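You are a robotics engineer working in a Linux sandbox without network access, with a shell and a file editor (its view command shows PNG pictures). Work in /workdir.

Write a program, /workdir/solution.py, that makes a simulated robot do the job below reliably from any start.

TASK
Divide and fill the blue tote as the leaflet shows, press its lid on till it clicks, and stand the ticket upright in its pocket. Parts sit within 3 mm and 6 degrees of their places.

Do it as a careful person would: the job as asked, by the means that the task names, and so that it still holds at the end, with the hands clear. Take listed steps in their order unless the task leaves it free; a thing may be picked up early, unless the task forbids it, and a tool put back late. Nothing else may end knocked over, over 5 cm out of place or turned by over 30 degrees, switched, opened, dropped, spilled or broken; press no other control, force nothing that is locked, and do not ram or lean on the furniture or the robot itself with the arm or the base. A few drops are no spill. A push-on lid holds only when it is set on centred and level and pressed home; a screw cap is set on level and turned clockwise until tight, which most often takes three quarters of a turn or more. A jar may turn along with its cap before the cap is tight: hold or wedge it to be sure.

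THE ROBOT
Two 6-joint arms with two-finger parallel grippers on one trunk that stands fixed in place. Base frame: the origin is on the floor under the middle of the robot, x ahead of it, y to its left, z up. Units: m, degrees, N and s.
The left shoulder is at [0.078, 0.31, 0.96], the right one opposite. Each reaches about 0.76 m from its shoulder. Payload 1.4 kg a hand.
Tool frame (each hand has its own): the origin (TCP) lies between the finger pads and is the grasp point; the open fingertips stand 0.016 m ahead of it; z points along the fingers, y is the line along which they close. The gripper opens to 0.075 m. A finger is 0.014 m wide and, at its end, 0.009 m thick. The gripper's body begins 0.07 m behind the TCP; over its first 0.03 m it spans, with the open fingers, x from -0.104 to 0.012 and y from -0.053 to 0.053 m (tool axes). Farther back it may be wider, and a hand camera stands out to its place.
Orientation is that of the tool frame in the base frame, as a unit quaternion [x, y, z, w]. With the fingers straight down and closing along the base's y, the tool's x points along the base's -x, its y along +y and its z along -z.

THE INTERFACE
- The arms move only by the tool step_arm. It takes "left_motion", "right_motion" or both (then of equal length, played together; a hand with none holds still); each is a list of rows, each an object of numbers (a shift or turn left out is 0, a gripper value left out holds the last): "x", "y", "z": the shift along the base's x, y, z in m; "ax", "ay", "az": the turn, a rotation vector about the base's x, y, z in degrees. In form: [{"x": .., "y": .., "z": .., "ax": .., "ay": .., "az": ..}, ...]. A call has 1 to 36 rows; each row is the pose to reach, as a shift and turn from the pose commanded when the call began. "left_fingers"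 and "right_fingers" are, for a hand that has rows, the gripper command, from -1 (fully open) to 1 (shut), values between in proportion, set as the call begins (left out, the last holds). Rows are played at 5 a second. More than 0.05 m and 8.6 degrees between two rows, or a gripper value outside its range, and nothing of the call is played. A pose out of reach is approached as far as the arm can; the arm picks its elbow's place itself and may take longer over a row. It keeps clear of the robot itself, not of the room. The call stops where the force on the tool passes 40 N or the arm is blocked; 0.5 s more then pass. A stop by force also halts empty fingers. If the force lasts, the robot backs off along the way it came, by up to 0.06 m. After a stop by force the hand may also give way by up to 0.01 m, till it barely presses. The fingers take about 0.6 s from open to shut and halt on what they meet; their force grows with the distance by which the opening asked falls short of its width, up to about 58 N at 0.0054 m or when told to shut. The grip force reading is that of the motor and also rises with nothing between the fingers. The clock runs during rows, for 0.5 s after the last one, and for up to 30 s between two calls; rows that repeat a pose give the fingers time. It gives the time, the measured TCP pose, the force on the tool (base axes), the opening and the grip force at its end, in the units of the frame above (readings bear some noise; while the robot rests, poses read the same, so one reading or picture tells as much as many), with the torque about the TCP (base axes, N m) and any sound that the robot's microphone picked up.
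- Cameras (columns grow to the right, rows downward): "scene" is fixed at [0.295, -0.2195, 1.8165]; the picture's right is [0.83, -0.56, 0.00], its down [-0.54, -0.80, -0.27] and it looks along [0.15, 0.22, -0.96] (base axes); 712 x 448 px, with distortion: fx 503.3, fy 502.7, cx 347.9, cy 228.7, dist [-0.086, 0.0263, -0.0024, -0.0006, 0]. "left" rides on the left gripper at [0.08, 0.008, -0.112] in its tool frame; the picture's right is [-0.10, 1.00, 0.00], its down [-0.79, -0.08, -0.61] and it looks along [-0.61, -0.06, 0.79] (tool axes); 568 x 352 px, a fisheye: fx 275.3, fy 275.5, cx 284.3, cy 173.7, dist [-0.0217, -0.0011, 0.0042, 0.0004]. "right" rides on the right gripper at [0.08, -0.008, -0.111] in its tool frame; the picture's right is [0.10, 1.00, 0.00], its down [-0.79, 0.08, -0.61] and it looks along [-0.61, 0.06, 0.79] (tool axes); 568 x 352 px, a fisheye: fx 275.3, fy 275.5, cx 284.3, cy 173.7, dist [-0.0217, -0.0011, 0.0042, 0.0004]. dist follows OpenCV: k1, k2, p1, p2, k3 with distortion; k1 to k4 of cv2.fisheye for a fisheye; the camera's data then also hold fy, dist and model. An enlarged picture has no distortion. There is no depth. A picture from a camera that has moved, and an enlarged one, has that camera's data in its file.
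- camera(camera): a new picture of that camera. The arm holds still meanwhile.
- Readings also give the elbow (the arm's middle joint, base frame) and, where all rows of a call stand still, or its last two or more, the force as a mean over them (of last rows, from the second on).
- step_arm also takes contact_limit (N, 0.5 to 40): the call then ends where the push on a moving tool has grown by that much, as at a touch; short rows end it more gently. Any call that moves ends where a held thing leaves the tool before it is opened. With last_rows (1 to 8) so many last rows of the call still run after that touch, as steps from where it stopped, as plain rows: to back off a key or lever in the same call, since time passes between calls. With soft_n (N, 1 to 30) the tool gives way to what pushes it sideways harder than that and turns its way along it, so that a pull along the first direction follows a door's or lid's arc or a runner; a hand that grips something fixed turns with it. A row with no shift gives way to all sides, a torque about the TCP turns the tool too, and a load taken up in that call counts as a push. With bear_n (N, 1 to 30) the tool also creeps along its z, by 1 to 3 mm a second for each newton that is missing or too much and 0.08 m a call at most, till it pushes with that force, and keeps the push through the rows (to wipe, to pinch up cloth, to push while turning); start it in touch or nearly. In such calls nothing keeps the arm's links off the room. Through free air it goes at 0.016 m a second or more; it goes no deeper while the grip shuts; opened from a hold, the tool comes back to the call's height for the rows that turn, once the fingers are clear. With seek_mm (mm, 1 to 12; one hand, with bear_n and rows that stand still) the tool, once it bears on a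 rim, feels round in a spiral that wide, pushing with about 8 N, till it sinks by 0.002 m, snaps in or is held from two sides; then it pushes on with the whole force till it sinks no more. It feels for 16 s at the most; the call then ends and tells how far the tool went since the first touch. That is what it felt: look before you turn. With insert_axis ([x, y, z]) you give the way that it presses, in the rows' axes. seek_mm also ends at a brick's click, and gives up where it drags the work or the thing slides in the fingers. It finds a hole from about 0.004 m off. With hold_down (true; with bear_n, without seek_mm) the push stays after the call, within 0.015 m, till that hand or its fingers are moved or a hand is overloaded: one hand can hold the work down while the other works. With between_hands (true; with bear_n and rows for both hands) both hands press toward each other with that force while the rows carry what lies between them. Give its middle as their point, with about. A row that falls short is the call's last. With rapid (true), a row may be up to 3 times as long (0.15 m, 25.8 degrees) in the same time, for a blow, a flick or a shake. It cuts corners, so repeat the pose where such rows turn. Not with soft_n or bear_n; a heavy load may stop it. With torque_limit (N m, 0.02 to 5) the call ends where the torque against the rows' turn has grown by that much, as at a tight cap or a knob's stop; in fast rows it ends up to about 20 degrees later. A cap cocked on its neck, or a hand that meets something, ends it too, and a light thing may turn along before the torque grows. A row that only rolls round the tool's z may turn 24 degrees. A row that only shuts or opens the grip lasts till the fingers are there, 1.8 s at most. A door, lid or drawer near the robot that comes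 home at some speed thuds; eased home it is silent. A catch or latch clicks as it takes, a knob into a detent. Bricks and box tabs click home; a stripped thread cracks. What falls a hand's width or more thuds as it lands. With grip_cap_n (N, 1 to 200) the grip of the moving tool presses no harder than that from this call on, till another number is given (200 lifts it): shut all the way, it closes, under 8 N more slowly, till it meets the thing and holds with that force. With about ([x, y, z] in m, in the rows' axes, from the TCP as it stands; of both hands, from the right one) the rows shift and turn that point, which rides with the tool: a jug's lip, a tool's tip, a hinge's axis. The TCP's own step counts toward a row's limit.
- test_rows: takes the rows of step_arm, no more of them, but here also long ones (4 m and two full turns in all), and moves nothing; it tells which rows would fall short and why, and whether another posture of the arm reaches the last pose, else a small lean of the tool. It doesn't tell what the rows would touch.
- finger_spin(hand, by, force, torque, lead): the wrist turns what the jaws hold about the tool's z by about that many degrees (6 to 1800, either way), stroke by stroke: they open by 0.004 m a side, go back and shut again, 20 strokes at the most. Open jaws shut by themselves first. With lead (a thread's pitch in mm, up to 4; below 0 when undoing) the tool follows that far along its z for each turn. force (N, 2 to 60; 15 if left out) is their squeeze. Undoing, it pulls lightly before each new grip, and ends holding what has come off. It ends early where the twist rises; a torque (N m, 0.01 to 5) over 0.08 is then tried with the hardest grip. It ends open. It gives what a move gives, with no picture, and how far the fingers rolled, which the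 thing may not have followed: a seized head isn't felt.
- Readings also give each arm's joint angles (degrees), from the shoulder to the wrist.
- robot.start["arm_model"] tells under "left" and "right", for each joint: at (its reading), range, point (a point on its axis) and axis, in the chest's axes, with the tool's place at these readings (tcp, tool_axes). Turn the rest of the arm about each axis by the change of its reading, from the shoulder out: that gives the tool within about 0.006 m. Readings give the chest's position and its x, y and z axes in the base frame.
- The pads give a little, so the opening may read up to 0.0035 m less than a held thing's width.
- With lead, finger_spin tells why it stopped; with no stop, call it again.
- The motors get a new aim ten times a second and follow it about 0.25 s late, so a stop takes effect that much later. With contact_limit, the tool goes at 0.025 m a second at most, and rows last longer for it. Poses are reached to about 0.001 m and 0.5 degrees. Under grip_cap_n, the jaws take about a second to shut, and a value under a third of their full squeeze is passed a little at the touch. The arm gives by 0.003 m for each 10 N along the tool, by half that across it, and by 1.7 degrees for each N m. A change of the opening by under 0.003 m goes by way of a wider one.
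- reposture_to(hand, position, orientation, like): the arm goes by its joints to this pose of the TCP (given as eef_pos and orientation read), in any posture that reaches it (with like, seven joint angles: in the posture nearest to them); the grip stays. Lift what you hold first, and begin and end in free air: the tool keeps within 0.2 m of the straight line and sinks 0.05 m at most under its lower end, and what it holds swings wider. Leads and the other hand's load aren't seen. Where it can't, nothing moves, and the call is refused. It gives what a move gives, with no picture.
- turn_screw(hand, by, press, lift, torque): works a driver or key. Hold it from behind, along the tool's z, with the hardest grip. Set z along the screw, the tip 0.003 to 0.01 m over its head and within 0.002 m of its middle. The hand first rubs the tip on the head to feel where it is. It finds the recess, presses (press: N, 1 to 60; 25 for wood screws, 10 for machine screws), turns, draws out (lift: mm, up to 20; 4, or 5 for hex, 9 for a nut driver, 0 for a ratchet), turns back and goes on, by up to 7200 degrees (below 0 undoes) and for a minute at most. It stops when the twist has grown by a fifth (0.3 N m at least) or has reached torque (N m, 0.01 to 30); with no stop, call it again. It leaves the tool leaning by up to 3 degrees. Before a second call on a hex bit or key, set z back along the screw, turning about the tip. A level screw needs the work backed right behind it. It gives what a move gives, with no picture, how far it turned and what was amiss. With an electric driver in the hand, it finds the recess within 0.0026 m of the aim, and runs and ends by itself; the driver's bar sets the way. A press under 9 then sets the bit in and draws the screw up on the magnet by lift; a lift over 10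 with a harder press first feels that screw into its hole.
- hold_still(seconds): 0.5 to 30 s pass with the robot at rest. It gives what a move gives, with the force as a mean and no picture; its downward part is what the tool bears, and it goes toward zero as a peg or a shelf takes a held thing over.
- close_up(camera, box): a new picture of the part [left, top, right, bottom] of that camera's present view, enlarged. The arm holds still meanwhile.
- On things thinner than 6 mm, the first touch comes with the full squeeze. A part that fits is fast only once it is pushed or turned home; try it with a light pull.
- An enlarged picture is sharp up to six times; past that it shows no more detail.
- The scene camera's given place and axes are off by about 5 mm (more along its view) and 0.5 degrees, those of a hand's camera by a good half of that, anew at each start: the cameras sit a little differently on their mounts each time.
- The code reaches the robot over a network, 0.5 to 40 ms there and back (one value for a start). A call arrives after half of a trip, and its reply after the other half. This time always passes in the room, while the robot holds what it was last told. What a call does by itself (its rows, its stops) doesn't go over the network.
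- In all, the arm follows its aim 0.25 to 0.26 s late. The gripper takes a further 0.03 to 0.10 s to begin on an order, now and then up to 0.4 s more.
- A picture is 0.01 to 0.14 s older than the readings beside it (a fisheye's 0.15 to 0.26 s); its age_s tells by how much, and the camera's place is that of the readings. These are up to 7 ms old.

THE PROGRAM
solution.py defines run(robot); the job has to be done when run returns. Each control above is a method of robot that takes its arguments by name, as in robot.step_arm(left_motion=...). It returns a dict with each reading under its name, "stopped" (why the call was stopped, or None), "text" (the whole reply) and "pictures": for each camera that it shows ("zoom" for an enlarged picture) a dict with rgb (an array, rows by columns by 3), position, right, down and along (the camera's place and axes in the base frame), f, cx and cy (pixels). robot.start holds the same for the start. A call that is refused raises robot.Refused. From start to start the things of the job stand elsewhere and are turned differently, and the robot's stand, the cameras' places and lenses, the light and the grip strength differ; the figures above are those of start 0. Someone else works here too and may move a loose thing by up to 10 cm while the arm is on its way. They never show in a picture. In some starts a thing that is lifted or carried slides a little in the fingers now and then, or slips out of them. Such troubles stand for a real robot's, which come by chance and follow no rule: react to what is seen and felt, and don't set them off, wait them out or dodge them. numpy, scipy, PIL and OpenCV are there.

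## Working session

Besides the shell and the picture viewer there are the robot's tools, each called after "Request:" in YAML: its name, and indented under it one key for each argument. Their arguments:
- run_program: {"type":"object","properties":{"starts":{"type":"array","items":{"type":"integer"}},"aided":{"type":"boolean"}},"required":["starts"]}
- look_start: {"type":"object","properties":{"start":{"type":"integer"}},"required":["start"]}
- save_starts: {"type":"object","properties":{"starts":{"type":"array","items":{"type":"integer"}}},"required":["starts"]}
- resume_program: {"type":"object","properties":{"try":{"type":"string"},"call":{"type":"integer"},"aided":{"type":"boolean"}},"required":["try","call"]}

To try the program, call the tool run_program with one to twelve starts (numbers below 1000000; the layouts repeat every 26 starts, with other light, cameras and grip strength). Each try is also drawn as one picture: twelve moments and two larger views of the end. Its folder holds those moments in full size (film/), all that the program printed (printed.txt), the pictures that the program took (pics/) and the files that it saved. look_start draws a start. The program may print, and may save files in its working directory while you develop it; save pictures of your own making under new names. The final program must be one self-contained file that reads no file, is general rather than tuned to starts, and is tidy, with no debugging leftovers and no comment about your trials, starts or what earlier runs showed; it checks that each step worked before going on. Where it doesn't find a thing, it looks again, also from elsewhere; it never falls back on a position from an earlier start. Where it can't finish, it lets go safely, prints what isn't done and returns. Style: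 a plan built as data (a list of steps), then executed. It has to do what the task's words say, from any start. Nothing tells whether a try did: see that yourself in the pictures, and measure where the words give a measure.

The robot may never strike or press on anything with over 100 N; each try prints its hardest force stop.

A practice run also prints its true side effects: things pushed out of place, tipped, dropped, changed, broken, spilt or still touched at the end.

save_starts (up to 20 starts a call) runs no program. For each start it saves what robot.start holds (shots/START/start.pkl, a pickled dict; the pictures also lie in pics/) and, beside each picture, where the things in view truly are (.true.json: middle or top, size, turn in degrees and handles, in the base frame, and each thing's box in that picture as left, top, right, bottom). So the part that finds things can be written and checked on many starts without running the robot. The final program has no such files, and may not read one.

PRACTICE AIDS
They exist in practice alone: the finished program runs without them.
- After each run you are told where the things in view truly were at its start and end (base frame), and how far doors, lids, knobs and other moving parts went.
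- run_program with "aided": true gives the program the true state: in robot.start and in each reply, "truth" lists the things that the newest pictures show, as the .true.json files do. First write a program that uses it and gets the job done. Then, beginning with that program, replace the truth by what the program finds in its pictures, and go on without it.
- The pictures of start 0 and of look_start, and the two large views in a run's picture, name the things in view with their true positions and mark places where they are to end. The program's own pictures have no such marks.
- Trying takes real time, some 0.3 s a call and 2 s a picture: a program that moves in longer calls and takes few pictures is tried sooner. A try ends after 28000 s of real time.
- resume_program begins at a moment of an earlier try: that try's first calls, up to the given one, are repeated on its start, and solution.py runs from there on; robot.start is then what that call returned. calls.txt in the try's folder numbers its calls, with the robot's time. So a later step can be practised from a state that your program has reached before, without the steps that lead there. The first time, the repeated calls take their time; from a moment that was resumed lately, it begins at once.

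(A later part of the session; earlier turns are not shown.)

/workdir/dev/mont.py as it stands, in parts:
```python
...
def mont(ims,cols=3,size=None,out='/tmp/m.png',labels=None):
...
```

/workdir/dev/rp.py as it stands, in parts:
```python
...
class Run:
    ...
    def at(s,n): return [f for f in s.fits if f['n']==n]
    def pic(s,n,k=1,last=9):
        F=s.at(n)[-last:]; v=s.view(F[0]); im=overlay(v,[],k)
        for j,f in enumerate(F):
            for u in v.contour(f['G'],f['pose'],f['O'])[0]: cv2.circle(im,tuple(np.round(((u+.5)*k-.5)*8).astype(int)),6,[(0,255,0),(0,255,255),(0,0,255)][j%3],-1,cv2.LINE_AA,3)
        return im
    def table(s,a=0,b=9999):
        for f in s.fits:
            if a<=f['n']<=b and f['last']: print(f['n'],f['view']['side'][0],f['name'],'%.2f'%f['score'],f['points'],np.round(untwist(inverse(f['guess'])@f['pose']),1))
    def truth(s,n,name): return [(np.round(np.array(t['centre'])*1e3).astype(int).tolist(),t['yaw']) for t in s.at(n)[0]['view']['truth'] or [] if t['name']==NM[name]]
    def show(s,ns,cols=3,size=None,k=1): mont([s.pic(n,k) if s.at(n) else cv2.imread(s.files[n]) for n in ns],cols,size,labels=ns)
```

Request:
run_program:
  starts: [9,200,201,202,203,204,205,206]
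  aided: true

```text
start 9: the program ran to its end; ended at 906 s after 430 calls; force stops 0; side effects: none; picture: runs/041_start9/film.png
truly, at the start (base frame, m): blue tote middle [0.433, 0.18, 0.765], turned 61.0 degrees; long divider middle [0.475, 0.372, 0.765], turned -90.0 degrees; short divider middle [0.551, 0.372, 0.765], turned -90.0 degrees; long divider middle [0.513, 0.372, 0.765], turned -90.0 degrees; short divider middle [0.589, 0.372, 0.765], turned -90.0 degrees; blacked spacer tube middle [0.363, 0.356, 0.77], turned 29.0 degrees; blacked spacer tube middle [0.521, -0.198, 0.77], turned 83.0 degrees; blacked spacer tube middle [0.514, -0.094, 0.77], turned 110.0 degrees; grooved chrome ferrule middle [0.428, -0.101, 0.77], turned 135.0 degrees; grooved chrome ferrule middle [0.543, -0.27, 0.77], turned -170.0 degrees; grooved chrome ferrule middle [0.588, 0.246, 0.77], turned -119.0 degrees; anodised grip sleeve middle [0.353, -0.193, 0.77], turned -32.0 degrees; anodised grip sleeve middle [0.571, -0.132, 0.77], turned -144.0 degrees; anodised grip sleeve middle [0.384, -0.02, 0.77], turned -70.0 degrees; batch ticket middle [0.437, 0.372, 0.768], turned -90.0 degrees; tote lid middle [0.601, 0.103, 0.767], turned -93.0 degrees
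truly, at the end (base frame, m): blue tote middle [0.421, 0.179, 0.765], turned -16.0 degrees; long divider middle [0.426, 0.196, 0.766], turned 164.0 degrees; short divider middle [0.402, 0.19, 0.766], turned 74.0 degrees; long divider middle [0.416, 0.161, 0.766], turned 164.0 degrees; short divider middle [0.443, 0.178, 0.766], turned 74.0 degrees; blacked spacer tube middle [0.37, 0.158, 0.777], turned -62.0 degrees; blacked spacer tube middle [0.41, 0.144, 0.777], turned 127.0 degrees; blacked spacer tube middle [0.452, 0.134, 0.777], turned 123.0 degrees; grooved chrome ferrule middle [0.463, 0.166, 0.777], turned -136.0 degrees; grooved chrome ferrule middle [0.381, 0.192, 0.777], turned -95.0 degrees; anodised grip sleeve middle [0.39, 0.228, 0.777], turned 12.0 degrees; anodised grip sleeve middle [0.473, 0.205, 0.777], turned -99.0 degrees; anodised grip sleeve middle [0.43, 0.217, 0.777], turned 19.0 degrees; batch ticket middle [0.404, 0.122, 0.769], turned 164.0 degrees; tote lid middle [0.422, 0.184, 0.808], turned -16.0 degrees; divider stand middle [0.484, 0.374, 0.749], turned -104.0 degrees
#56 DRAW 5 [inf inf 6.6 inf 6.  inf 6.  6.1]
#61 DRAW [0.4 0.5 0.4 0.  0.2 0.3]
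The tote is filled and shut, and the ticket stands in its pocket.
calls 430 time 905.7

start 200: the program ran to its end; ended at 1033 s after 487 calls; force stops 0; side effects: none; picture: runs/041_start200/film.png
truly, at the start (base frame, m): blue tote middle [0.382, 0.128, 0.765], turned -88.0 degrees; long divider middle [0.446, 0.329, 0.765], turned -99.0 degrees; short divider middle [0.521, 0.317, 0.765], turned -99.0 degrees; long divider middle [0.484, 0.323, 0.765], turned -99.0 degrees; short divider middle [0.559, 0.311, 0.765], turned -99.0 degrees; blacked spacer tube middle [0.635, -0.193, 0.77], turned 34.0 degrees; blacked spacer tube middle [0.356, -0.229, 0.77], turned -65.0 degrees; blacked spacer tube middle [0.335, -0.009, 0.77], turned -22.0 degrees; grooved chrome ferrule middle [0.566, -0.066, 0.77], turned -119.0 degrees; grooved chrome ferrule middle [0.439, -0.003, 0.77], turned -73.0 degrees; grooved chrome ferrule middle [0.437, -0.062, 0.77], turned -71.0 degrees; anodised grip sleeve middle [0.523, -0.163, 0.77], turned -128.0 degrees; anodised grip sleeve middle [0.33, -0.071, 0.77], turned 74.0 degrees; anodised grip sleeve middle [0.434, -0.13, 0.77], turned -47.0 degrees; batch ticket middle [0.409, 0.335, 0.768], turned -99.0 degrees; tote lid middle [0.557, 0.147, 0.767], turned -92.0 degrees
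truly, at the end (base frame, m): blue tote middle [0.383, 0.129, 0.765], turned -27.0 degrees; long divider middle [0.391, 0.146, 0.766], turned 153.0 degrees; short divider middle [0.366, 0.143, 0.766], turned 63.0 degrees; long divider middle [0.374, 0.112, 0.766], turned 153.0 degrees; short divider middle [0.404, 0.124, 0.766], turned 63.0 degrees; blacked spacer tube middle [0.406, 0.08, 0.777], turned 63.0 degrees; blacked spacer tube middle [0.329, 0.117, 0.777], turned -16.0 degrees; blacked spacer tube middle [0.368, 0.098, 0.777], turned -4.0 degrees; grooved chrome ferrule middle [0.421, 0.11, 0.777], turned 169.0 degrees; grooved chrome ferrule middle [0.383, 0.13, 0.777], turned -55.0 degrees; grooved chrome ferrule middle [0.345, 0.149, 0.777], turned -52.0 degrees; anodised grip sleeve middle [0.399, 0.163, 0.777], turned -76.0 degrees; anodised grip sleeve middle [0.363, 0.184, 0.777], turned 107.0 degrees; anodised grip sleeve middle [0.44, 0.144, 0.777], turned -29.0 degrees; batch ticket middle [0.357, 0.078, 0.769], turned 153.0 degrees; tote lid middle [0.385, 0.134, 0.808], turned 153.0 degrees
#248 FOUND chrome ferrule [367.  -76.7 740. ] [-57.8  -8.4   0. ] 0 [(0.5, 164), (0.72, 166)]
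Trouble while trying to stand a chrome ferrule in its cell: the chrome ferrule wasn't where it had been
Trouble while trying to stand a chrome ferrule in its cell: the right arm stopped: stopped in row 9 (right hand): the held thing left the tool; the commanded pose is now the measured one
#282 DROP chrome ferrule [554.8 -76.1 817. ] [ 254.8 -101.4   75.1]
#284 FOUND chrome ferrule [ 606.6 -120.1  755. ] [ 51.8 -44.   15. ] 90 [(0.83, 158)]
Trouble while trying to stand a black tube in its cell: the right arm stopped: stopped in row 9 (right hand): the held thing left the tool; the commanded pose is now the measured one
#372 DROP black tube [ 620.2 -205.5  817.5] [ 372.1 -186.3   77.6]
#374 FOUND black tube [ 615.8 -205.9  740. ] [-4.4 -0.4  0. ] 0 [(0.63, 167)]
Trouble while trying to press the lid on till it clicks: the left arm stopped: stopped in row 9 (left hand): the held thing left the tool; the commanded pose is now the measured one
#411 DROP lid [542.4 137.  821.4] [146.1  83.1  77. ]
#413 FOUND lid [540.4 136.8 741.4] [-1.9 -0.2  1.4] 1 [(0.93, 322)]
The tote is filled and shut, and the ticket stands in its pocket.
calls 487 time 1033.2

start 201: the program ran to its end; ended at 978 s after 470 calls; force stops 0; side effects: none; picture: runs/041_start201/film.png
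truly, at the start (base frame, m): blue tote middle [0.376, -0.028, 0.765], turned 121.0 degrees; long divider middle [0.452, 0.29, 0.765], turned -109.0 degrees; short divider middle [0.524, 0.265, 0.765], turned -109.0 degrees; long divider middle [0.488, 0.278, 0.765], turned -109.0 degrees; short divider middle [0.56, 0.253, 0.765], turned -109.0 degrees; blacked spacer tube middle [0.629, -0.33, 0.77], turned 39.0 degrees; blacked spacer tube middle [0.521, -0.311, 0.77], turned 146.0 degrees; blacked spacer tube middle [0.535, -0.128, 0.77], turned 51.0 degrees; grooved chrome ferrule middle [0.617, -0.19, 0.77], turned -3.0 degrees; grooved chrome ferrule middle [0.42, -0.159, 0.77], turned -64.0 degrees; grooved chrome ferrule middle [0.493, -0.25, 0.77], turned 66.0 degrees; anodised grip sleeve middle [0.397, -0.282, 0.77], turned -129.0 degrees; anodised grip sleeve middle [0.326, -0.225, 0.77], turned 18.0 degrees; anodised grip sleeve middle [0.439, -0.379, 0.77], turned -8.0 degrees; batch ticket middle [0.416, 0.302, 0.768], turned -109.0 degrees; tote lid middle [0.545, 0.079, 0.767], turned -93.0 degrees
truly, at the end (base frame, m): blue tote middle [0.37, -0.031, 0.765], turned 132.0 degrees; long divider middle [0.356, -0.044, 0.766], turned 132.0 degrees; short divider middle [0.381, -0.051, 0.766], turned -138.0 degrees; long divider middle [0.384, -0.019, 0.766], turned 132.0 degrees; short divider middle [0.352, -0.019, 0.766], turned -138.0 degrees; blacked spacer tube middle [0.369, 0.024, 0.777], turned 112.0 degrees; blacked spacer tube middle [0.397, -0.008, 0.777], turned -172.0 degrees; blacked spacer tube middle [0.425, -0.039, 0.777], turned 48.0 degrees; grooved chrome ferrule middle [0.342, 0.002, 0.777], turned 25.0 degrees; grooved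 chrome ferrule middle [0.4, -0.062, 0.777], turned -35.0 degrees; grooved chrome ferrule middle [0.371, -0.029, 0.777], turned 112.0 degrees; anodised grip sleeve middle [0.368, -0.09, 0.777], turned -148.0 degrees; anodised grip sleeve middle [0.313, -0.028, 0.777], turned 30.0 degrees; anodised grip sleeve middle [0.341, -0.057, 0.777], turned 49.0 degrees; batch ticket middle [0.413, 0.007, 0.769], turned -48.0 degrees; tote lid middle [0.366, -0.035, 0.809], turned -48.0 degrees
Trouble while trying to stand a chrome ferrule in its cell: the right arm stopped: stopped in row 9 (right hand): the held thing left the tool; the commanded pose is now the measured one
#245 DROP chrome ferrule [ 483.1 -252.7  822.4] [-241.7   54.3   78.3]
#252 FOUND chrome ferrule [ 477.5 -253.8  740. ] [-5.6 -1.1  0. ] 0 [(0.51, 165), (0.49, 140), (0.54, 111), (0.78, 153)]
The tote is filled and shut, and the ticket stands in its pocket.
calls 470 time 978.2

start 202: the program ran to its end; ended at 934 s after 435 calls; force stops 0; side effects: none; picture: runs/041_start202/film.png
truly, at the start (base frame, m): blue tote middle [0.36, 0.124, 0.765], turned 116.0 degrees; long divider middle [0.365, 0.388, 0.765], turned -88.0 degrees; short divider middle [0.44, 0.39, 0.765], turned -88.0 degrees; long divider middle [0.403, 0.389, 0.765], turned -88.0 degrees; short divider middle [0.478, 0.391, 0.765], turned -88.0 degrees; blacked spacer tube middle [0.394, 0.287, 0.77], turned -158.0 degrees; blacked spacer tube middle [0.319, -0.06, 0.77], turned 22.0 degrees; blacked spacer tube middle [0.45, -0.232, 0.77], turned -118.0 degrees; grooved chrome ferrule middle [0.496, -0.045, 0.77], turned 107.0 degrees; grooved chrome ferrule middle [0.492, 0.01, 0.77], turned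 12.0 degrees; grooved chrome ferrule middle [0.431, -0.141, 0.77], turned 78.0 degrees; anodised grip sleeve middle [0.377, -0.231, 0.77], turned 106.0 degrees; anodised grip sleeve middle [0.297, -0.205, 0.77], turned 92.0 degrees; anodised grip sleeve middle [0.415, -0.062, 0.77], turned 25.0 degrees; batch ticket middle [0.327, 0.387, 0.768], turned -88.0 degrees; tote lid middle [0.545, 0.142, 0.767], turned -91.0 degrees
truly, at the end (base frame, m): blue tote middle [0.359, 0.122, 0.765], turned 147.0 degrees; long divider middle [0.369, 0.138, 0.766], turned 147.0 degrees; short divider middle [0.337, 0.129, 0.766], turned -123.0 degrees; long divider middle [0.348, 0.107, 0.766], turned 147.0 degrees; short divider middle [0.374, 0.106, 0.766], turned -123.0 degrees; blacked spacer tube middle [0.412, 0.126, 0.777], turned -133.0 degrees; blacked spacer tube middle [0.342, 0.175, 0.777], turned 74.0 degrees; blacked spacer tube middle [0.377, 0.152, 0.777], turned -78.0 degrees; grooved chrome ferrule middle [0.359, 0.123, 0.777], turned 103.0 degrees; anodised grip sleeve middle [0.301, 0.113, 0.777], turned -168.0 degrees; anodised grip sleeve middle [0.373, 0.065, 0.777], turned 133.0 degrees; anodised grip sleeve middle [0.336, 0.088, 0.777], turned 48.0 degrees; batch ticket middle [0.39, 0.171, 0.769], turned -34.0 degrees; tote lid middle [0.356, 0.118, 0.808], turned 147.0 degrees; divider stand middle [0.404, 0.389, 0.749], turned -88.0 degrees; nail box middle [0.352, -0.595, 0.751], turned -82.0 degrees
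#315 FOUND black tube [ 342.5 -142.5  740. ] [ 29.3 -83.9   2.2] 0 [(0.63, 166)]
Trouble while trying to stand a black tube in its cell: the black tube wasn't where it had been
The tote is filled and shut, and the ticket stands in its pocket.
calls 435 time 933.8

start 203: the program ran to its end; ended at 1147 s after 535 calls; force stops 0; side effects: none; picture: runs/041_start203/film.png
truly, at the start (base frame, m): blue tote middle [0.439, 0.134, 0.765], turned -72.0 degrees; long divider middle [0.424, 0.36, 0.765], turned -61.0 degrees; short divider middle [0.491, 0.396, 0.765], turned -61.0 degrees; long divider middle [0.457, 0.378, 0.765], turned -61.0 degrees; short divider middle [0.524, 0.415, 0.765], turned -61.0 degrees; blacked spacer tube middle [0.485, -0.167, 0.77], turned -21.0 degrees; blacked spacer tube middle [0.52, -0.001, 0.77], turned -48.0 degrees; blacked spacer tube middle [0.556, -0.295, 0.77], turned 37.0 degrees; grooved chrome ferrule middle [0.568, -0.181, 0.77], turned -152.0 degrees; grooved chrome ferrule middle [0.379, -0.1, 0.77], turned 91.0 degrees; grooved chrome ferrule middle [0.519, 0.263, 0.77], turned 51.0 degrees; anodised grip sleeve middle [0.538, -0.075, 0.77], turned -146.0 degrees; anodised grip sleeve middle [0.423, -0.015, 0.77], turned -16.0 degrees; anodised grip sleeve middle [0.398, -0.204, 0.77], turned -137.0 degrees; batch ticket middle [0.39, 0.342, 0.768], turned -61.0 degrees; tote lid middle [0.597, 0.125, 0.767], turned -89.0 degrees
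truly, at the end (base frame, m): blue tote middle [0.414, 0.145, 0.765], turned -23.0 degrees; long divider middle [0.421, 0.162, 0.766], turned -23.0 degrees; short divider middle [0.397, 0.159, 0.766], turned 67.0 degrees; long divider middle [0.407, 0.128, 0.766], turned -23.0 degrees; short divider middle [0.436, 0.142, 0.766], turned 67.0 degrees; blacked spacer tube middle [0.402, 0.115, 0.777], turned 22.0 degrees; blacked spacer tube middle [0.439, 0.097, 0.777], turned -41.0 degrees; blacked spacer tube middle [0.361, 0.129, 0.777], turned 90.0 degrees; grooved chrome ferrule middle [0.374, 0.162, 0.777], turned -99.0 degrees; grooved chrome ferrule middle [0.456, 0.128, 0.777], turned 67.0 degrees; anodised grip sleeve middle [0.43, 0.184, 0.777], turned -110.0 degrees; anodised grip sleeve middle [0.468, 0.164, 0.777], turned 128.0 degrees; anodised grip sleeve middle [0.391, 0.198, 0.777], turned -99.0 degrees; batch ticket middle [0.392, 0.092, 0.769], turned 157.0 degrees; tote lid middle [0.416, 0.15, 0.808], turned 157.0 degrees; divider stand middle [0.455, 0.377, 0.749], turned -63.0 degrees
Trouble while trying to stand a red sleeve in its cell: the left arm stopped: stopped in row 9 (left hand): the held thing left the tool; the commanded pose is now the measured one
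#150 DROP red sleeve [433.7 -18.  827.2] [  72.  -149.2   83.9]
#152 FOUND red sleeve [370.6 -75.8 758. ] [-63.1 -57.8  18. ] 90 [(0.65, 166)]
#206 RELAY red sleeve [370.6 -75.8 758. ] [451.3 -81.1 758. ] right 90
Trouble while trying to stand a chrome ferrule in its cell: the chrome ferrule stands 2.5 mm off its place
Trouble while trying to stand a black tube in its cell: the right arm stopped: stopped in row 9 (right hand): the held thing left the tool; the commanded pose is now the measured one
#384 DROP black tube [ 487.  -173.8  819.7] [ 182.5 -272.8   74.7]
#386 FOUND black tube [ 488.3 -172.5  740. ] [1.3 1.3 0. ] 0 [(0.63, 166)]
The tote is filled and shut, and the ticket stands in its pocket.
calls 535 time 1146.9

start 204: the program ran to its end; ended at 892 s after 430 calls; force stops 0; side effects: none; picture: runs/041_start204/film.png
truly, at the start (base frame, m): blue tote middle [0.487, 0.171, 0.765], turned 70.0 degrees; long divider middle [0.472, 0.358, 0.765], turned -81.0 degrees; short divider middle [0.547, 0.371, 0.765], turned -81.0 degrees; long divider middle [0.509, 0.365, 0.765], turned -81.0 degrees; short divider middle [0.584, 0.377, 0.765], turned -81.0 degrees; blacked spacer tube middle [0.383, -0.072, 0.77], turned 161.0 degrees; blacked spacer tube middle [0.609, -0.014, 0.77], turned 164.0 degrees; blacked spacer tube middle [0.387, -0.173, 0.77], turned -46.0 degrees; grooved chrome ferrule middle [0.536, -0.037, 0.77], turned -86.0 degrees; grooved chrome ferrule middle [0.501, -0.091, 0.77], turned 85.0 degrees; grooved chrome ferrule middle [0.671, -0.171, 0.77], turned 152.0 degrees; anodised grip sleeve middle [0.684, -0.088, 0.77], turned -102.0 degrees; anodised grip sleeve middle [0.433, -0.017, 0.77],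 turned -103.0 degrees; anodised grip sleeve middle [0.562, -0.12, 0.77], turned 173.0 degrees; batch ticket middle [0.434, 0.352, 0.768], turned -81.0 degrees; tote lid middle [0.656, 0.165, 0.767], turned -86.0 degrees
truly, at the end (base frame, m): blue tote middle [0.478, 0.164, 0.765], turned -17.0 degrees; long divider middle [0.484, 0.181, 0.766], turned -17.0 degrees; short divider middle [0.459, 0.175, 0.766], turned 73.0 degrees; long divider middle [0.473, 0.146, 0.766], turned 163.0 degrees; short divider middle [0.5, 0.163, 0.766], turned 73.0 degrees; blacked spacer tube middle [0.47, 0.131, 0.777], turned 148.0 degrees; blacked spacer tube middle [0.609, -0.014, 0.77], turned 164.0 degrees; blacked spacer tube middle [0.483, 0.0, 0.753], turned -47.0 degrees; grooved chrome ferrule middle [0.476, 0.165, 0.777], turned -123.0 degrees; grooved chrome ferrule middle [0.436, 0.154, 0.8], turned 135.0 degrees; grooved chrome ferrule middle [0.52, 0.153, 0.777], turned -151.0 degrees; anodised grip sleeve middle [0.53, 0.19, 0.777], turned -75.0 degrees; anodised grip sleeve middle [0.49, 0.202, 0.777], turned -23.0 degrees; anodised grip sleeve middle [0.452, 0.216, 0.777], turned -155.0 degrees; batch ticket middle [0.411, 0.358, 0.768], turned -92.0 degrees; tote lid middle [0.656, 0.165, 0.767], turned -86.0 degrees
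#55 DRAW 3 [inf inf  6.  6.  6.  6.  6.  6.]
#60 DRAW [-1.  -3.   0.3  0.7  0.   0.3]
#191 RELAY red sleeve [680.5 -87.8 740. ] [658. -34. 740.] right 52
Trouble while trying to stand a black tube in its cell: the left arm stopped: stopped in row 9 (left hand): the held thing left the tool; the commanded pose is now the measured one
#351 DROP black tube [376.1 -71.4 821.4] [ -26.1 -261.7   74.2]
#353 FOUND black tube [371.1 -72.5 740. ] [-5.  -1.1  0. ] 0 [(0.72, 166)]
Trouble while trying to stand a black tube in its cell: the black tube isn't seen in the fingers
Trouble while trying to stand a black tube in its cell: the black tube isn't seen in the fingers
Trouble while trying to stand a black tube in its cell: the black tube isn't seen in the fingers
Trouble while trying to stand a black tube in its cell: the black tube isn't seen in the fingers
Trouble while trying to stand a black tube in its cell: the black tube isn't seen in the fingers
Trouble while trying to stand a black tube in its cell: the black tube isn't seen in the fingers
Trouble while trying to stand a black tube in its cell: the black tube isn't seen in the fingers
Not done: stand a black tube in its cell; press the lid on till it clicks; stand the ticket in its pocket; see that the ticket stands upright
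calls 430 time 891.7

start 205: the program ran to its end; ended at 921 s after 450 calls; force stops 0; side effects: none; picture: runs/041_start205/film.png
truly, at the start (base frame, m): blue tote middle [0.487, 0.178, 0.765], turned -93.0 degrees; long divider middle [0.535, 0.452, 0.765], turned -115.0 degrees; short divider middle [0.604, 0.42, 0.765], turned -115.0 degrees; long divider middle [0.569, 0.436, 0.765], turned -115.0 degrees; short divider middle [0.638, 0.404, 0.765], turned -115.0 degrees; blacked spacer tube middle [0.603, -0.044, 0.77], turned 33.0 degrees; blacked spacer tube middle [0.405, -0.039, 0.77], turned 72.0 degrees; blacked spacer tube middle [0.484, -0.157, 0.77], turned 114.0 degrees; grooved chrome ferrule middle [0.64, 0.103, 0.77], turned 5.0 degrees; grooved chrome ferrule middle [0.372, 0.099, 0.77], turned -21.0 degrees; grooved chrome ferrule middle [0.431, 0.339, 0.77], turned -139.0 degrees; anodised grip sleeve middle [0.668, 0.005, 0.77], turned -12.0 degrees; anodised grip sleeve middle [0.422, 0.016, 0.77], turned 70.0 degrees; anodised grip sleeve middle [0.472, -0.079, 0.77], turned 25.0 degrees; batch ticket middle [0.5, 0.468, 0.768], turned -115.0 degrees; tote lid middle [0.662, 0.21, 0.767], turned -92.0 degrees
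truly, at the end (base frame, m): blue tote middle [0.491, 0.179, 0.765], turned -15.0 degrees; short divider middle [0.472, 0.189, 0.766], turned 75.0 degrees; long divider middle [0.486, 0.161, 0.766], turned 165.0 degrees; short divider middle [0.513, 0.179, 0.766], turned 75.0 degrees; blacked spacer tube middle [0.48, 0.146, 0.777], turned 39.0 degrees; blacked spacer tube middle [0.44, 0.157, 0.777], turned 146.0 degrees; grooved chrome ferrule middle [0.487, 0.181, 0.777], turned -63.0 degrees; grooved chrome ferrule middle [0.449, 0.189, 0.777], turned -78.0 degrees; anodised grip sleeve middle [0.46, 0.228, 0.777], turned 131.0 degrees; anodised grip sleeve middle [0.5, 0.216, 0.777], turned 118.0 degrees; batch ticket middle [0.477, 0.123, 0.769], turned 165.0 degrees; tote lid middle [0.493, 0.184, 0.808], turned -15.0 degrees; nail box middle [0.452, -0.545, 0.751], turned -82.0 degrees; divider stand middle [0.536, 0.447, 0.749], turned -134.0 degrees; pin packet middle [0.537, -0.545, 0.749], turned -102.0 degrees; white mailer left inner wall middle [0.514, -0.644, 0.741], turned to 0.0 degrees (shut 90.0, open 0.0)
truly, parts that move: white mailer left inner wall turns from 90 (shut) to 0 (open) degrees: 0 at the start, 0 to 0 on the way, 0 at the end
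#55 DRAW 7 [6.8 inf 6.2 inf 6.  inf 6.  inf]
#60 DRAW [ 2.4  4.5  0.2 -1.   0.3  0.4]
Trouble while trying to stand a black tube in its cell: the right arm stopped: stopped in row 8 (right hand): the held thing left the tool; the commanded pose is now the measured one
#348 DROP black tube [548.6  83.7 854.1] [ 85.3 -91.5 109.6]
#350 FOUND black tube [596.9 -30.  740. ] [  48.3 -113.8    0. ] 0 [(0.78, 167), (0.65, 133), (0.62, 137)]
The tote is filled and shut, and the ticket stands in its pocket.
calls 450 time 921.1

start 206: the program ran to its end; ended at 933 s after 335 calls; force stops 0; side effects: none; picture: runs/041_start206/film.png
truly, at the start (base frame, m): blue tote middle [0.391, 0.194, 0.765], turned 19.0 degrees; long divider middle [0.459, 0.407, 0.765], turned -74.0 degrees; short divider middle [0.532, 0.427, 0.765], turned -74.0 degrees; long divider middle [0.495, 0.417, 0.765], turned -74.0 degrees; short divider middle [0.568, 0.438, 0.765], turned -74.0 degrees; blacked spacer tube middle [0.446, -0.127, 0.77], turned 136.0 degrees; blacked spacer tube middle [0.403, -0.028, 0.77], turned 156.0 degrees; blacked spacer tube middle [0.309, 0.036, 0.77], turned 146.0 degrees; grooved chrome ferrule middle [0.456, 0.039, 0.77], turned -96.0 degrees; grooved chrome ferrule middle [0.325, -0.152, 0.77], turned 12.0 degrees; grooved chrome ferrule middle [0.46, -0.206, 0.77], turned 78.0 degrees; anodised grip sleeve middle [0.561, -0.059, 0.77], turned -9.0 degrees; anodised grip sleeve middle [0.521, 0.058, 0.77], turned -41.0 degrees; anodised grip sleeve middle [0.377, 0.043, 0.77], turned -150.0 degrees; batch ticket middle [0.422, 0.396, 0.768], turned -74.0 degrees; tote lid middle [0.56, 0.196, 0.767], turned -87.0 degrees
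truly, at the end (base frame, m): blue tote middle [0.394, 0.194, 0.765], turned -15.0 degrees; long divider middle [0.398, 0.211, 0.766], turned -15.0 degrees; short divider middle [0.374, 0.204, 0.766], turned 75.0 degrees; long divider middle [0.389, 0.175, 0.766], turned 165.0 degrees; short divider middle [0.416, 0.193, 0.766], turned 75.0 degrees; blacked spacer tube middle [0.446, -0.127, 0.77], turned 136.0 degrees; blacked spacer tube middle [0.403, -0.028, 0.77], turned 156.0 degrees; blacked spacer tube middle [0.309, 0.036, 0.77], turned 146.0 degrees; grooved chrome ferrule middle [0.456, 0.039, 0.77], turned -96.0 degrees; grooved chrome ferrule middle [0.325, -0.152, 0.77], turned 12.0 degrees; grooved chrome ferrule middle [0.46, -0.206, 0.77], turned 78.0 degrees; anodised grip sleeve middle [0.561, -0.059, 0.77], turned -9.0 degrees; anodised grip sleeve middle [0.518, 0.097, 0.772], turned -31.0 degrees; anodised grip sleeve middle [0.403, 0.231, 0.777], turned -60.0 degrees; batch ticket middle [0.389, 0.404, 0.768], turned -89.0 degrees; tote lid middle [0.56, 0.197, 0.767], turned -87.0 degrees
#61 DRAW 5 [inf inf inf inf  6.  6.  6.  6.]
#66 DRAW [-0.8 -4.5  0.4  0.9 -0.1  0.3]
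Trouble while trying to stand a red sleeve in its cell: the left arm stopped: stopped in row 9 (left hand): the held thing left the tool; the commanded pose is now the measured one
#188 DROP red sleeve [531.8  58.5 821. ] [ 154.8 -105.3   77.4]
Trouble while trying to stand a red sleeve in its cell: the red sleeve can't be found
Trouble while trying to stand a red sleeve in its cell: the red sleeve can't be found
Trouble while trying to stand a red sleeve in its cell: the red sleeve can't be found
Trouble while trying to stand a red sleeve in its cell: the red sleeve can't be found
Trouble while trying to stand a red sleeve in its cell: the red sleeve can't be found
Trouble while trying to stand a red sleeve in its cell: the red sleeve can't be found
Not done: stand a red sleeve in its cell; stand a chrome ferrule in its cell; stand a black tube in its cell; press the lid on till it clicks; stand the ticket in its pocket; see that the ticket stands upright
calls 335 time 932.8
```

```bash
cd /workdir/dev; sed -n '/^#3[45][0-9]/,/^#392/p' ../runs/041_start204/notes.txt | grep -v miss | cut -c1-150 | head -50; grep -n "press\|snap" ../runs/041_start201/notes.txt | cut -c1-120; python3 - <<'E'
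from rp import *
R=Run('041_start204'); R.table(353,385)
for n in sorted({f['n'] for f in R.fits if 330<f['n']<392}): print(n,R.truth(n,'black tube'),R.truth(n,'chrome ferrule'))
E
```

```text
#341 PLACED chrome ferrule True [43.1 -4.6  4.2] [ 0.9 -0.1  0.2  0.  -0.1 -0. ]
#341 TAKE black tube left 22 2.2
#345 hover black tube [-1.9  2.7 -1.4 -0.4  0.2  0.2]
#347 hover black tube [-0.9 -0.3  0.5  0.2 -0.1  0.1]
#348 down [-1.1 -1.  -1.2  0.1 -0.1  0.2]
#349 width 23.8
#350 trouble the left arm stopped: stopped in row 9 (left hand): the held thing left the tool; the commanded pose is now the measured one
#351 DROP black tube [376.1 -71.4 821.4] [ -26.1 -261.7   74.2]
#353 FOUND black tube [371.1 -72.5 740. ] [-5.  -1.1  0. ] 0 [(0.72, 166)]
#353 TAKE black tube left 22 2.2
#355 hover black tube [-1.8  1.4  2.3 -0.4  0.7  0.4]
#357 hover black tube [-1.6  0.8 -0.9  0.2 -0.   0.3]
#358 down [-2.8  0.1 -0.  -0.1 -0.2  0.2]
#359 width 23.900000000000002
#362 hover tote [ 0.6  4.1  2.   1.  -0.  -0.5]
#364 hover tote [ 0.3  0.5 -2.9  0.1  0.5 -0. ]
#365 lower 44.0 [-0.5 -0.  43.9  0.1  0.5 -0. ] [-0.2, 0.8, 2.0]
#366 lower 39.047496030987396 [ 0.1 -0.6 37.6  0.   0.5 -0. ] [-0.6, 0.5, 0.5]
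#367 lower 33.597332299514754 [ 0.4 -0.1 33.3  0.1  0.5 -0. ] [0.6, 1.1, 0.4]
#368 lower 27.462058160554943 [ 0.8  0.7 27.4  0.1  0.5 -0. ] [0.2, 0.8, 0.7]
#369 lower 17.311098325656122 [ 1.3 -0.1 17.3  0.1  0.5 -0. ] [0.3, 0.5, 0.4]
#370 lower 9.202171501183875 [ 2.4  0.2  9.2  0.1  0.4 -0. ] [1.2, -0.4, 0.7]
#371 lower 6.695018166728498 [ 2.2  1.4  7.9  0.3  0.3 -0. ] [0.6, -0.3, 1.8]
#374 PLACED black tube True [  1.4 -39.5   4.1] [ 0.3  1.5  0.1  0.  -0.  -0. ]
#374 TAKE black tube right 28 3.1
#377 hover black tube [-9.6 -2.7 -1.7 -0.6 -1.1 -0.6]
#379 hover black tube [-2.3 -0.5  1.9 -0.2  0.  -0.4]
#381 hover black tube [-0.7 -0.1  0.8  0.  -0.2 -0.2]
#382 down [-0.9  0.6  0.1 -0.1 -0.3 -0.2]
#383 width 24.6
#387 hover tote [-7.1 -1.  -1.8 -0.6  2.   0.2]
#389 hover tote [ 5.1 -0.9 18.9  0.  -0.6 -0. ]
#391 hover tote [ 5.9 -1.2 14.9  0.2 -0.4  0.1]
353 l black tube 0.72 166 [-0.  -0.6 -3.5 -0.5  0.1  0. ]
353 l black tube 0.97 52 [-0.3 -0.4 -0.3 -0.2  0.1  0. ]
353 l black tube 0.17 156 [ 0.1 -0.  -0.4 -0.4 -0.2  0. ]
353 l black tube 0.26 151 [-3.6 -5.2  1.4 -1.2  1.7 -0. ]
353 l black tube 0.27 165 [ 2.1 -1.6 -0.4 -0.4 -0.1 -0. ]
353 l black tube 0.80 63 [-0.1 -1.8 -0.3  0.1 -0.   0.9]
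353 l black tube 0.24 167 [-0.6  1.   0.3 -0.1 -0.   0.8]
353 l black tube 0.66 72 [ 1.7 -0.2  0.4  0.  -0.4 -4.9]
353 l black tube 0.24 167 [-0.3 -1.2 -1.2  0.1  0.3  0.2]
353 l black tube 0.18 167 [-2.6  1.4  0.2 -0.1 -0.6 -1.8]
353 l black tube 0.27 167 [-0.1 -1.6  0.1  0.1 -0.2  0.1]
353 l black tube 0.37 162 [-1.   3.2 -1.5 -0.2 -0.8  5.1]
353 l black tube 0.28 164 [-0.7 -1.4 -0.3  0.1 -0.3 -0.4]
353 l black tube 0.24 167 [ 0.   1.5 -0.1 -0.1  0.   0.2]
353 l black tube 0.21 167 [ 0.3  0.3 -2.  -0.  -0.3 -0.8]
353 l black tube 0.26 167 [ 0.1  1.2  0.8 -0.1 -0.3  0.4]
353 l black tube 0.19 152 [ 2.  -0.9 -2.7  0.   0.1 -1.6]
355 l black tube 0.59 166 [-1.1 -0.7  1.4 -0.5 -0.8 -0. ]
357 l black tube 0.64 166 [ 0.2  0.   0.4 -0.  -0.1  0. ]
362 l black tube 0.67 102 [ 0.9 -0.4  0.2  0.  -0.2 -0. ]
362 l tote 0.87 240 [-5.1 -1.4 -3.4 -0.2  0.2  0.4]
364 l black tube 0.49 91 [ 0.1  0.1 -0.2  0.   0.2  0. ]
364 l tote 0.86 308 [ 0.5 -0.5  0.2  0.  -0.2 -0. ]
374 l tote 0.86 308 [ 0.1  0.2  1.3 -0.1  0.1 -0. ]
374 l black tube 0.56 126 [ 0.3  1.5  0.1  0.  -0.  -0. ]
377 r black tube 0.57 166 [ 0.7  1.2 -3.2 -0.1 -0.4  0. ]
379 r black tube 0.55 166 [-0.5  0.4  0.2  0.  -0.1 -0. ]
381 r black tube 0.56 166 [-0.5 -0.1 -0.1  0.   0.   0. ]
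332 [([383, -72, 770], 161.0), ([609, -14, 770], 164.0), ([387, -173, 770], -46.0)] [([480, 162, 777], -125.0), ([438, 166, 797], -168.0), ([519, 152, 832], -151.0)]
341 [([383, -72, 770], 161.0), ([609, -14, 770], 164.0), ([387, -173, 770], -46.0)] [([476, 165, 777], -123.0), ([438, 166, 797], -169.0), ([520, 153, 777], -151.0)]
345 [([383, -72, 770], 161.0), ([609, -14, 770], 164.0), ([387, -173, 770], -46.0)] [([476, 165, 777], -123.0), ([438, 166, 797], -169.0), ([520, 153, 777], -151.0)]
347 [([383, -72, 770], 161.0), ([609, -14, 770], 164.0), ([387, -173, 770], -46.0)] [([476, 165, 777], -123.0), ([438, 166, 797], -169.0), ([520, 153, 777], -151.0)]
353 [([376, -70, 770], 165.0), ([609, -14, 770], 164.0), ([387, -173, 770], -46.0)] [([476, 165, 777], -123.0), ([438, 166, 797], -169.0), ([520, 153, 777], -151.0)]
355 [([376, -70, 770], 165.0), ([609, -14, 770], 164.0), ([387, -173, 770], -46.0)] [([476, 165, 777], -123.0), ([438, 166, 797], -169.0), ([520, 153, 777], -151.0)]
357 [([376, -70, 770], 165.0), ([609, -14, 770], 164.0), ([387, -173, 770], -46.0)] [([476, 165, 777], -123.0), ([438, 166, 797], -169.0), ([520, 153, 777], -151.0)]
362 [([471, 133, 856], 147.0), ([609, -14, 770], 164.0), ([387, -173, 770], -46.0)] [([476, 165, 777], -123.0), ([438, 166, 797], -169.0), ([520, 153, 777], -151.0)]
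364 [([468, 132, 826], 148.0), ([609, -14, 770], 164.0), ([387, -173, 770], -46.0)] [([476, 165, 777], -123.0), ([438, 166, 797], -169.0), ([520, 153, 777], -151.0)]
374 [([470, 130, 777], 148.0), ([609, -14, 770], 164.0), ([387, -173, 770], -46.0)] [([476, 165, 777], -123.0), ([437, 166, 797], -171.0), ([520, 153, 777], -151.0)]
377 [([470, 130, 777], 148.0), ([609, -14, 770], 164.0), ([387, -173, 770], -46.0)] [([476, 165, 777], -123.0), ([437, 166, 797], -171.0), ([520, 153, 777], -151.0)]
379 [([470, 130, 777], 148.0), ([609, -14, 770], 164.0), ([387, -173, 770], -46.0)] [([476, 165, 777], -123.0), ([437, 166, 797], -171.0), ([520, 153, 777], -151.0)]
381 [([470, 130, 777], 148.0), ([609, -14, 770], 164.0), ([387, -173, 770], -46.0)] [([476, 165, 777], -123.0), ([437, 166, 797], -171.0), ([520, 153, 777], -151.0)]
387 [([470, 130, 777], 148.0), ([609, -14, 770], 164.0), ([422, 138, 853], -19.0)] [([476, 165, 777], -123.0), ([437, 166, 797], -171.0), ([520, 153, 777], -151.0)]
389 [([470, 130, 777], 148.0), ([609, -14, 770], 164.0), ([430, 145, 848], -19.0)] [([476, 165, 777], -123.0), ([437, 167, 797], -177.0), ([520, 153, 777], -151.0)]
391 [([470, 131, 777], 148.0), ([609, -14, 770], 164.0), ([431, 145, 844], -19.0)] [([476, 165, 777], -123.0), ([437, 164, 799], 163.0), ([520, 153, 777], -151.0)]
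```

```bash
cd /workdir/dev; sed -n '/^#29[0-9]/,/^#324/p' ../runs/041_start204/notes.txt | grep -v miss | cut -c1-130 | head -40; python3 - <<'E'
from rp import *
R=Run('041_start204'); ns=sorted({f['n'] for f in R.fits if 295<f['n']<325}); R.table(300,325)
for n in ns: print(n,[(np.round(np.array(t['centre'])*1e3).astype(int).tolist(),t['tilt']) for t in R.at(n)[0]['view']['truth'] if 'chrome' in t['name']])
R.show(ns[-6:],3,520)
E
```

```text
#291 hover tote [ 4.2 -1.8 -9.5 -0.2 -0.7  0.1]
#293 hover tote [-14.8   9.9   0.7   0.    6.1   0. ]
#295 hover tote [ 1.1  2.1 -1.3  0.1  1.8  0.3]
#297 hover tote [ 1.3 -0.8 -2.7 -0.2 -1.  -0.3]
#299 hover tote [-1.8  1.  -2.2 -0.1  0.4 -0.5]
#301 hover tote [ 0.2 -0.1  2.1 -0.1  0.9 -0.1]
#302 lower 44.0 [-2.   1.1 33.8  0.1  1.  -0.1] [1.6, 0.9, -0.2]
#303 lower 43.0 [-0.3  0.3 35.3 -0.1  0.8 -0.1] [-4.6, -4.6, -1.0]
#304 lower 37.0 [-0.3  0.3 32.6 -0.   0.9 -0.1] [-3.0, -2.9, 0.1]
#305 lower 31.0 [ 0.9  1.1 31.1  0.   0.8 -0.1] [-4.1, -4.7, -0.1]
#306 lower 19.349457837407137 [ 2.6 -0.9 23.2 -0.1  0.6 -0.2] [-0.7, -1.1, 3.0]
#307 lower 8.875011952198975 [ 6.2 -1.3 15.6 -0.4 -0.2 -0.2] [1.3, 0.2, 2.5]
#308 lower -0.7567560921849696 [ 8.5 -2.   7.  -0.7 -1.2 -0.1] [0.2, -0.4, 3.2]
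#309 lower -6.252066448710412 [11.4 -2.5  1.8 -1.  -2.2  0. ] [3.8, 3.3, 2.2]
#310 lower -8.0715294758877 [11.6 -2.6  1.2 -1.  -2.3  0. ] [4.2, 3.4, 1.8]
#311 lower -10.341839416569567 [12.8 -1.5 -0.2 -1.1 -2.6  0.2] [3.3, 3.2, 2.1]
#314 PLACED chrome ferrule False [-43.   -5.5   4. ] [ 0. -0.  0. -0. -0. -0.]
#314 TAKE chrome ferrule right 46 4.4
#317 hover chrome ferrule [-4.5  3.6 -6.6 -0.2 -0.1 -0.3]
#319 hover chrome ferrule [-3.3  0.1  0.1 -0.   0.1  0.1]
#321 hover chrome ferrule [-2.2  1.  -0.4 -0.  -0.4 -0.3]
#322 down [ 5.2  1.5  2.  -0.1  0.6  0.1]
#323 width 28.7
#326 hover tote [ -7.6   4.6 -11.6   0.9   3.7  -0.1]
#328 hover tote [-1.2  1.  -6.4  0.2  0.8 -0.1]
#330 hover tote [ 1.5  0.8 -1.5  0.4  0.4 -0. ]
#332 hover tote [ 0.9 -0.7  5.2 -0.1 -0.2  0.1]
#333 lower 44.0 [ 2.  -1.1 48.6 -0.3 -0.5  0.1] [0.8, 1.1, 0.4]
#334 lower 37.14596704091023 [ 0.   0.3 38.4 -0.1 -0.2  0.1] [1.1, 0.4, 0.1]
#335 lower 31.375722314483802 [ 0.7 -0.1 34.9 -0.2 -0.3  0.1] [-1.9, -1.6, 0.7]
#336 lower 24.62742932179617 [ 1.7 -0.7 27.9 -0.3 -0.4  0.1] [-1.1, -1.8, 0.6]
#337 lower 14.250694456331075 [ 2.1  0.4 17.4 -0.3 -0.4  0.2] [0.0, -1.1, 0.6]
#338 lower 7.389226663561458 [ 2.4  0.3 10.6 -0.3 -0.4  0.2] [2.9, 1.9, 2.0]
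#341 PLACED chrome ferrule True [43.1 -4.6  4.2] [ 0.9 -0.1  0.2  0.  -0.1 -0. ]
#341 TAKE black tube left 22 2.2
#345 hover black tube [-1.9  2.7 -1.4 -0.4  0.2  0.2]
#347 hover black tube [-0.9 -0.3  0.5  0.2 -0.1  0.1]
#348 down [-1.1 -1.  -1.2  0.1 -0.1  0.2]
#349 width 23.8
#350 trouble the left arm stopped: stopped in row 9 (left hand): the held thing left the tool; the commanded pose is now the measu
301 r chrome ferrule 0.40 125 [-1.4  0.1 -0.3 -0.   0.9 -0. ]
301 r tote 0.75 491 [ 0.8 -0.5 -0.5 -0.  -0.  -0.1]
314 r tote 0.75 502 [ 0.2  0.1  0.7 -0.1 -0.3 -0.1]
314 r chrome ferrule 0.25 126 [ 1.1 -1.4  0.   0.   0.  -0. ]
317 r chrome ferrule 0.68 144 [ 3.5 -2.7 -1.9 -0.2 -1.   0. ]
319 r chrome ferrule 0.70 166 [-0.5  0.1 -0.4 -0.  -0.1  0. ]
321 r chrome ferrule 0.72 166 [ 0.1  0.1  0.1  0.1 -0.   0. ]
297 [([478, 165, 777], 0), ([434, 159, 830], 38), ([671, -171, 770], 0)]
299 [([478, 165, 777], 0), ([431, 157, 831], 39), ([671, -171, 770], 0)]
301 [([478, 165, 777], 0), ([434, 160, 834], 36), ([671, -171, 770], 0)]
314 [([480, 162, 777], 0), ([438, 166, 797], 123), ([671, -171, 770], 0)]
317 [([480, 162, 777], 0), ([438, 166, 797], 123), ([671, -171, 770], 0)]
319 [([480, 162, 777], 0), ([438, 166, 797], 123), ([671, -171, 770], 0)]
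321 [([480, 162, 777], 0), ([438, 166, 797], 123), ([671, -171, 770], 0)]
```

View /tmp/m.png

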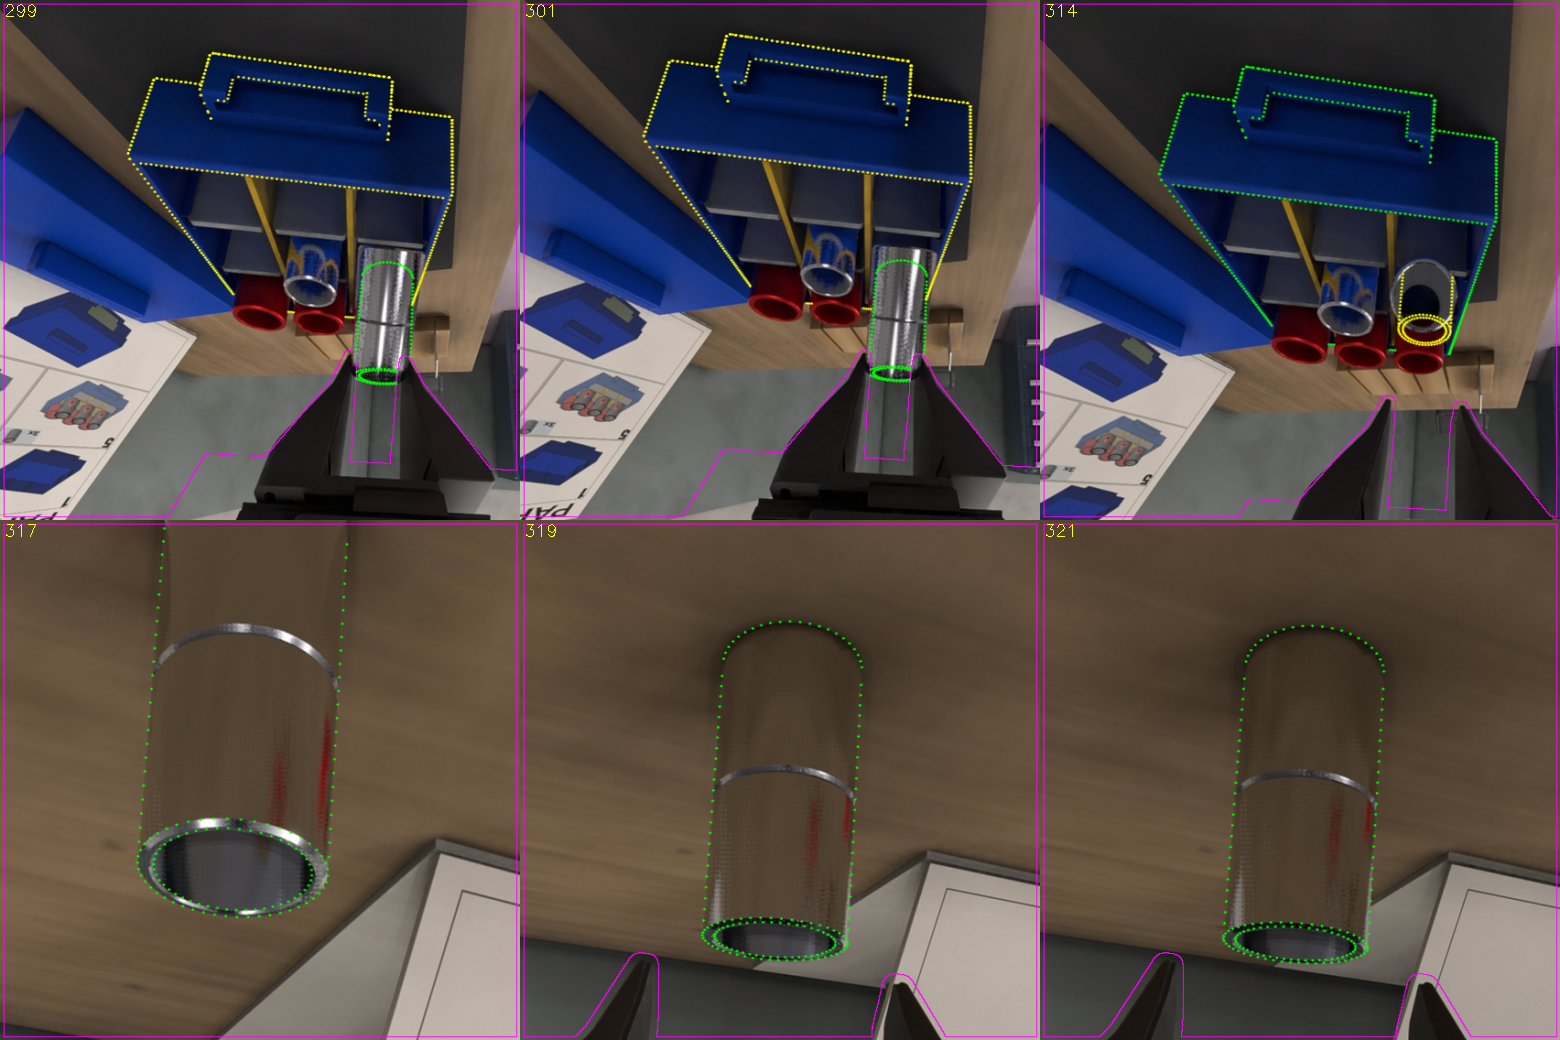

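```bash
cd /workdir/dev; sed -n '/^#27[0-9]/,/^#291/p' ../runs/041_start204/notes.txt | grep -v miss | cut -c1-130 | tail -12; python3 - <<'E'
from rp import *
R=Run('041_start204'); ns=sorted({f['n'] for f in R.fits if 282<f['n']<298}); R.table(283,298)
for n in ns: print(n,[(np.round(np.array(t['centre'])*1e3).astype(int).tolist(),t['tilt']) for t in R.at(n)[0]['view']['truth'] if 'chrome' in t['name']])
ims=[R.pic(n) for n in ns[-4:-1]]
R=Run('041_start206'); n2=sorted({f['n'] for f in R.fits if 188<f['n']<200})
for n in n2[:3]:
    print(n,[(np.round(np.array(t['centre'])*1e3).astype(int).tolist(),t['tilt'],t['foot_top_z']) for t in R.at(n)[0]['view']['truth'] if 'sleeve' in t['name']], sorted([(round(f['score'],2),f['points']) for f in R.at(n)])[-3:])
    ims.append(cv2.imread(R.files[n]))
mont(ims,3,520,labels=ns[-4:-1]+n2[:3])
E
```

```text
#278 lower 44.0 [ 6.6 -1.  46.8 -0.5 -1.3 -0. ] [-4.5, -5.8, -0.2]
#279 lower 37.881536359394524 [14.3 -1.9 41.8 -0.8 -3.1  0.3] [0.6, 0.4, 1.4]
#280 lower 30.776676594102582 [18.1 -1.  40.1 -1.  -3.9  0.5] [5.0, 7.0, 1.6]
#281 lower 21.920458633742008 [21.3 -1.2 36.9 -1.2 -4.4  0.6] [3.5, 4.9, 2.7]
#282 lower 8.0 [26.4 -3.  30.7 -1.6 -5.6  0.6] [3.9, 3.6, 5.2]
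#283 lower 0.0 [28.  -2.  29.1 -1.6 -5.9  0.5] [4.3, 5.7, 6.4]
#284 lower -7.0 [29.  -2.4 25.3 -1.6 -6.1  0.4] [4.7, 4.2, 7.2]
#285 lower -10.5 [29.7 -2.5 24.  -1.6 -6.3  0.4] [4.0, 3.6, 8.5]
#286 lower -11.0 [29.7 -2.5 24.  -1.6 -6.3  0.4] [2.8, 1.6, 6.8]
#287 lower -12.0 [29.7 -2.5 23.6 -1.6 -6.3  0.4] [2.5, 1.9, 7.5]
#288 lower -12.40322633584443 [29.7 -2.5 23.6 -1.6 -6.3  0.4] [3.2, 2.4, 7.2]
#291 hover tote [ 4.2 -1.8 -9.5 -0.2 -0.7  0.1]
291 r chrome ferrule 0.39 120 [-1.4 -0.5 -3.5 -0.  -1.4 -0. ]
291 r tote 0.78 499 [0.1 0.2 0.4 0.1 0.2 0.2]
293 r chrome ferrule 0.34 115 [ 0.7 -0.8 -0.8  0.   1.6 -0. ]
293 r chrome ferrule 0.42 121 [-3.9  2.   0.3 -0.   6.2 -0. ]
293 r tote 0.77 479 [-0.4 -0.2  0.3  0.  -0.1 -0.1]
295 r chrome ferrule 0.43 130 [ 0.7  1.  -0.4 -0.   1.6 -0. ]
295 r tote 0.82 305 [ 0.8  1.3  0.3  0.1 -0.4 -0.2]
297 r chrome ferrule 0.42 125 [ 0.5 -1.1 -0.4  0.  -0.9  0. ]
297 r tote 0.72 492 [-0.2 -0.7  0.1 -0.2  0.1  0.1]
291 [([478, 165, 777], 0), ([422, 146, 851], 45), ([671, -171, 770], 0)]
293 [([478, 165, 777], 0), ([421, 152, 835], 45), ([671, -171, 770], 0)]
295 [([478, 165, 777], 0), ([433, 161, 857], 39), ([671, -171, 770], 0)]
297 [([478, 165, 777], 0), ([434, 159, 830], 38), ([671, -171, 770], 0)]
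190 [([561, -59, 770], 0, [0.74, 0.8]), ([518, 97, 772], 52, [0.733, 0.81]), ([403, 231, 777], 0, [0.747, 0.807])] [(0.36, 140), (0.46, 96), (0.96, 57)]
192 [([561, -59, 770], 0, [0.74, 0.8]), ([518, 97, 772], 52, [0.733, 0.81]), ([403, 231, 777], 0, [0.747, 0.807])] [(0.3, 94), (0.4, 154), (0.94, 66)]
195 [([561, -59, 770], 0, [0.74, 0.8]), ([518, 97, 772], 52, [0.733, 0.81]), ([403, 231, 777], 0, [0.747, 0.807])] [(0.36, 75), (0.44, 127), (0.45, 87)]
```

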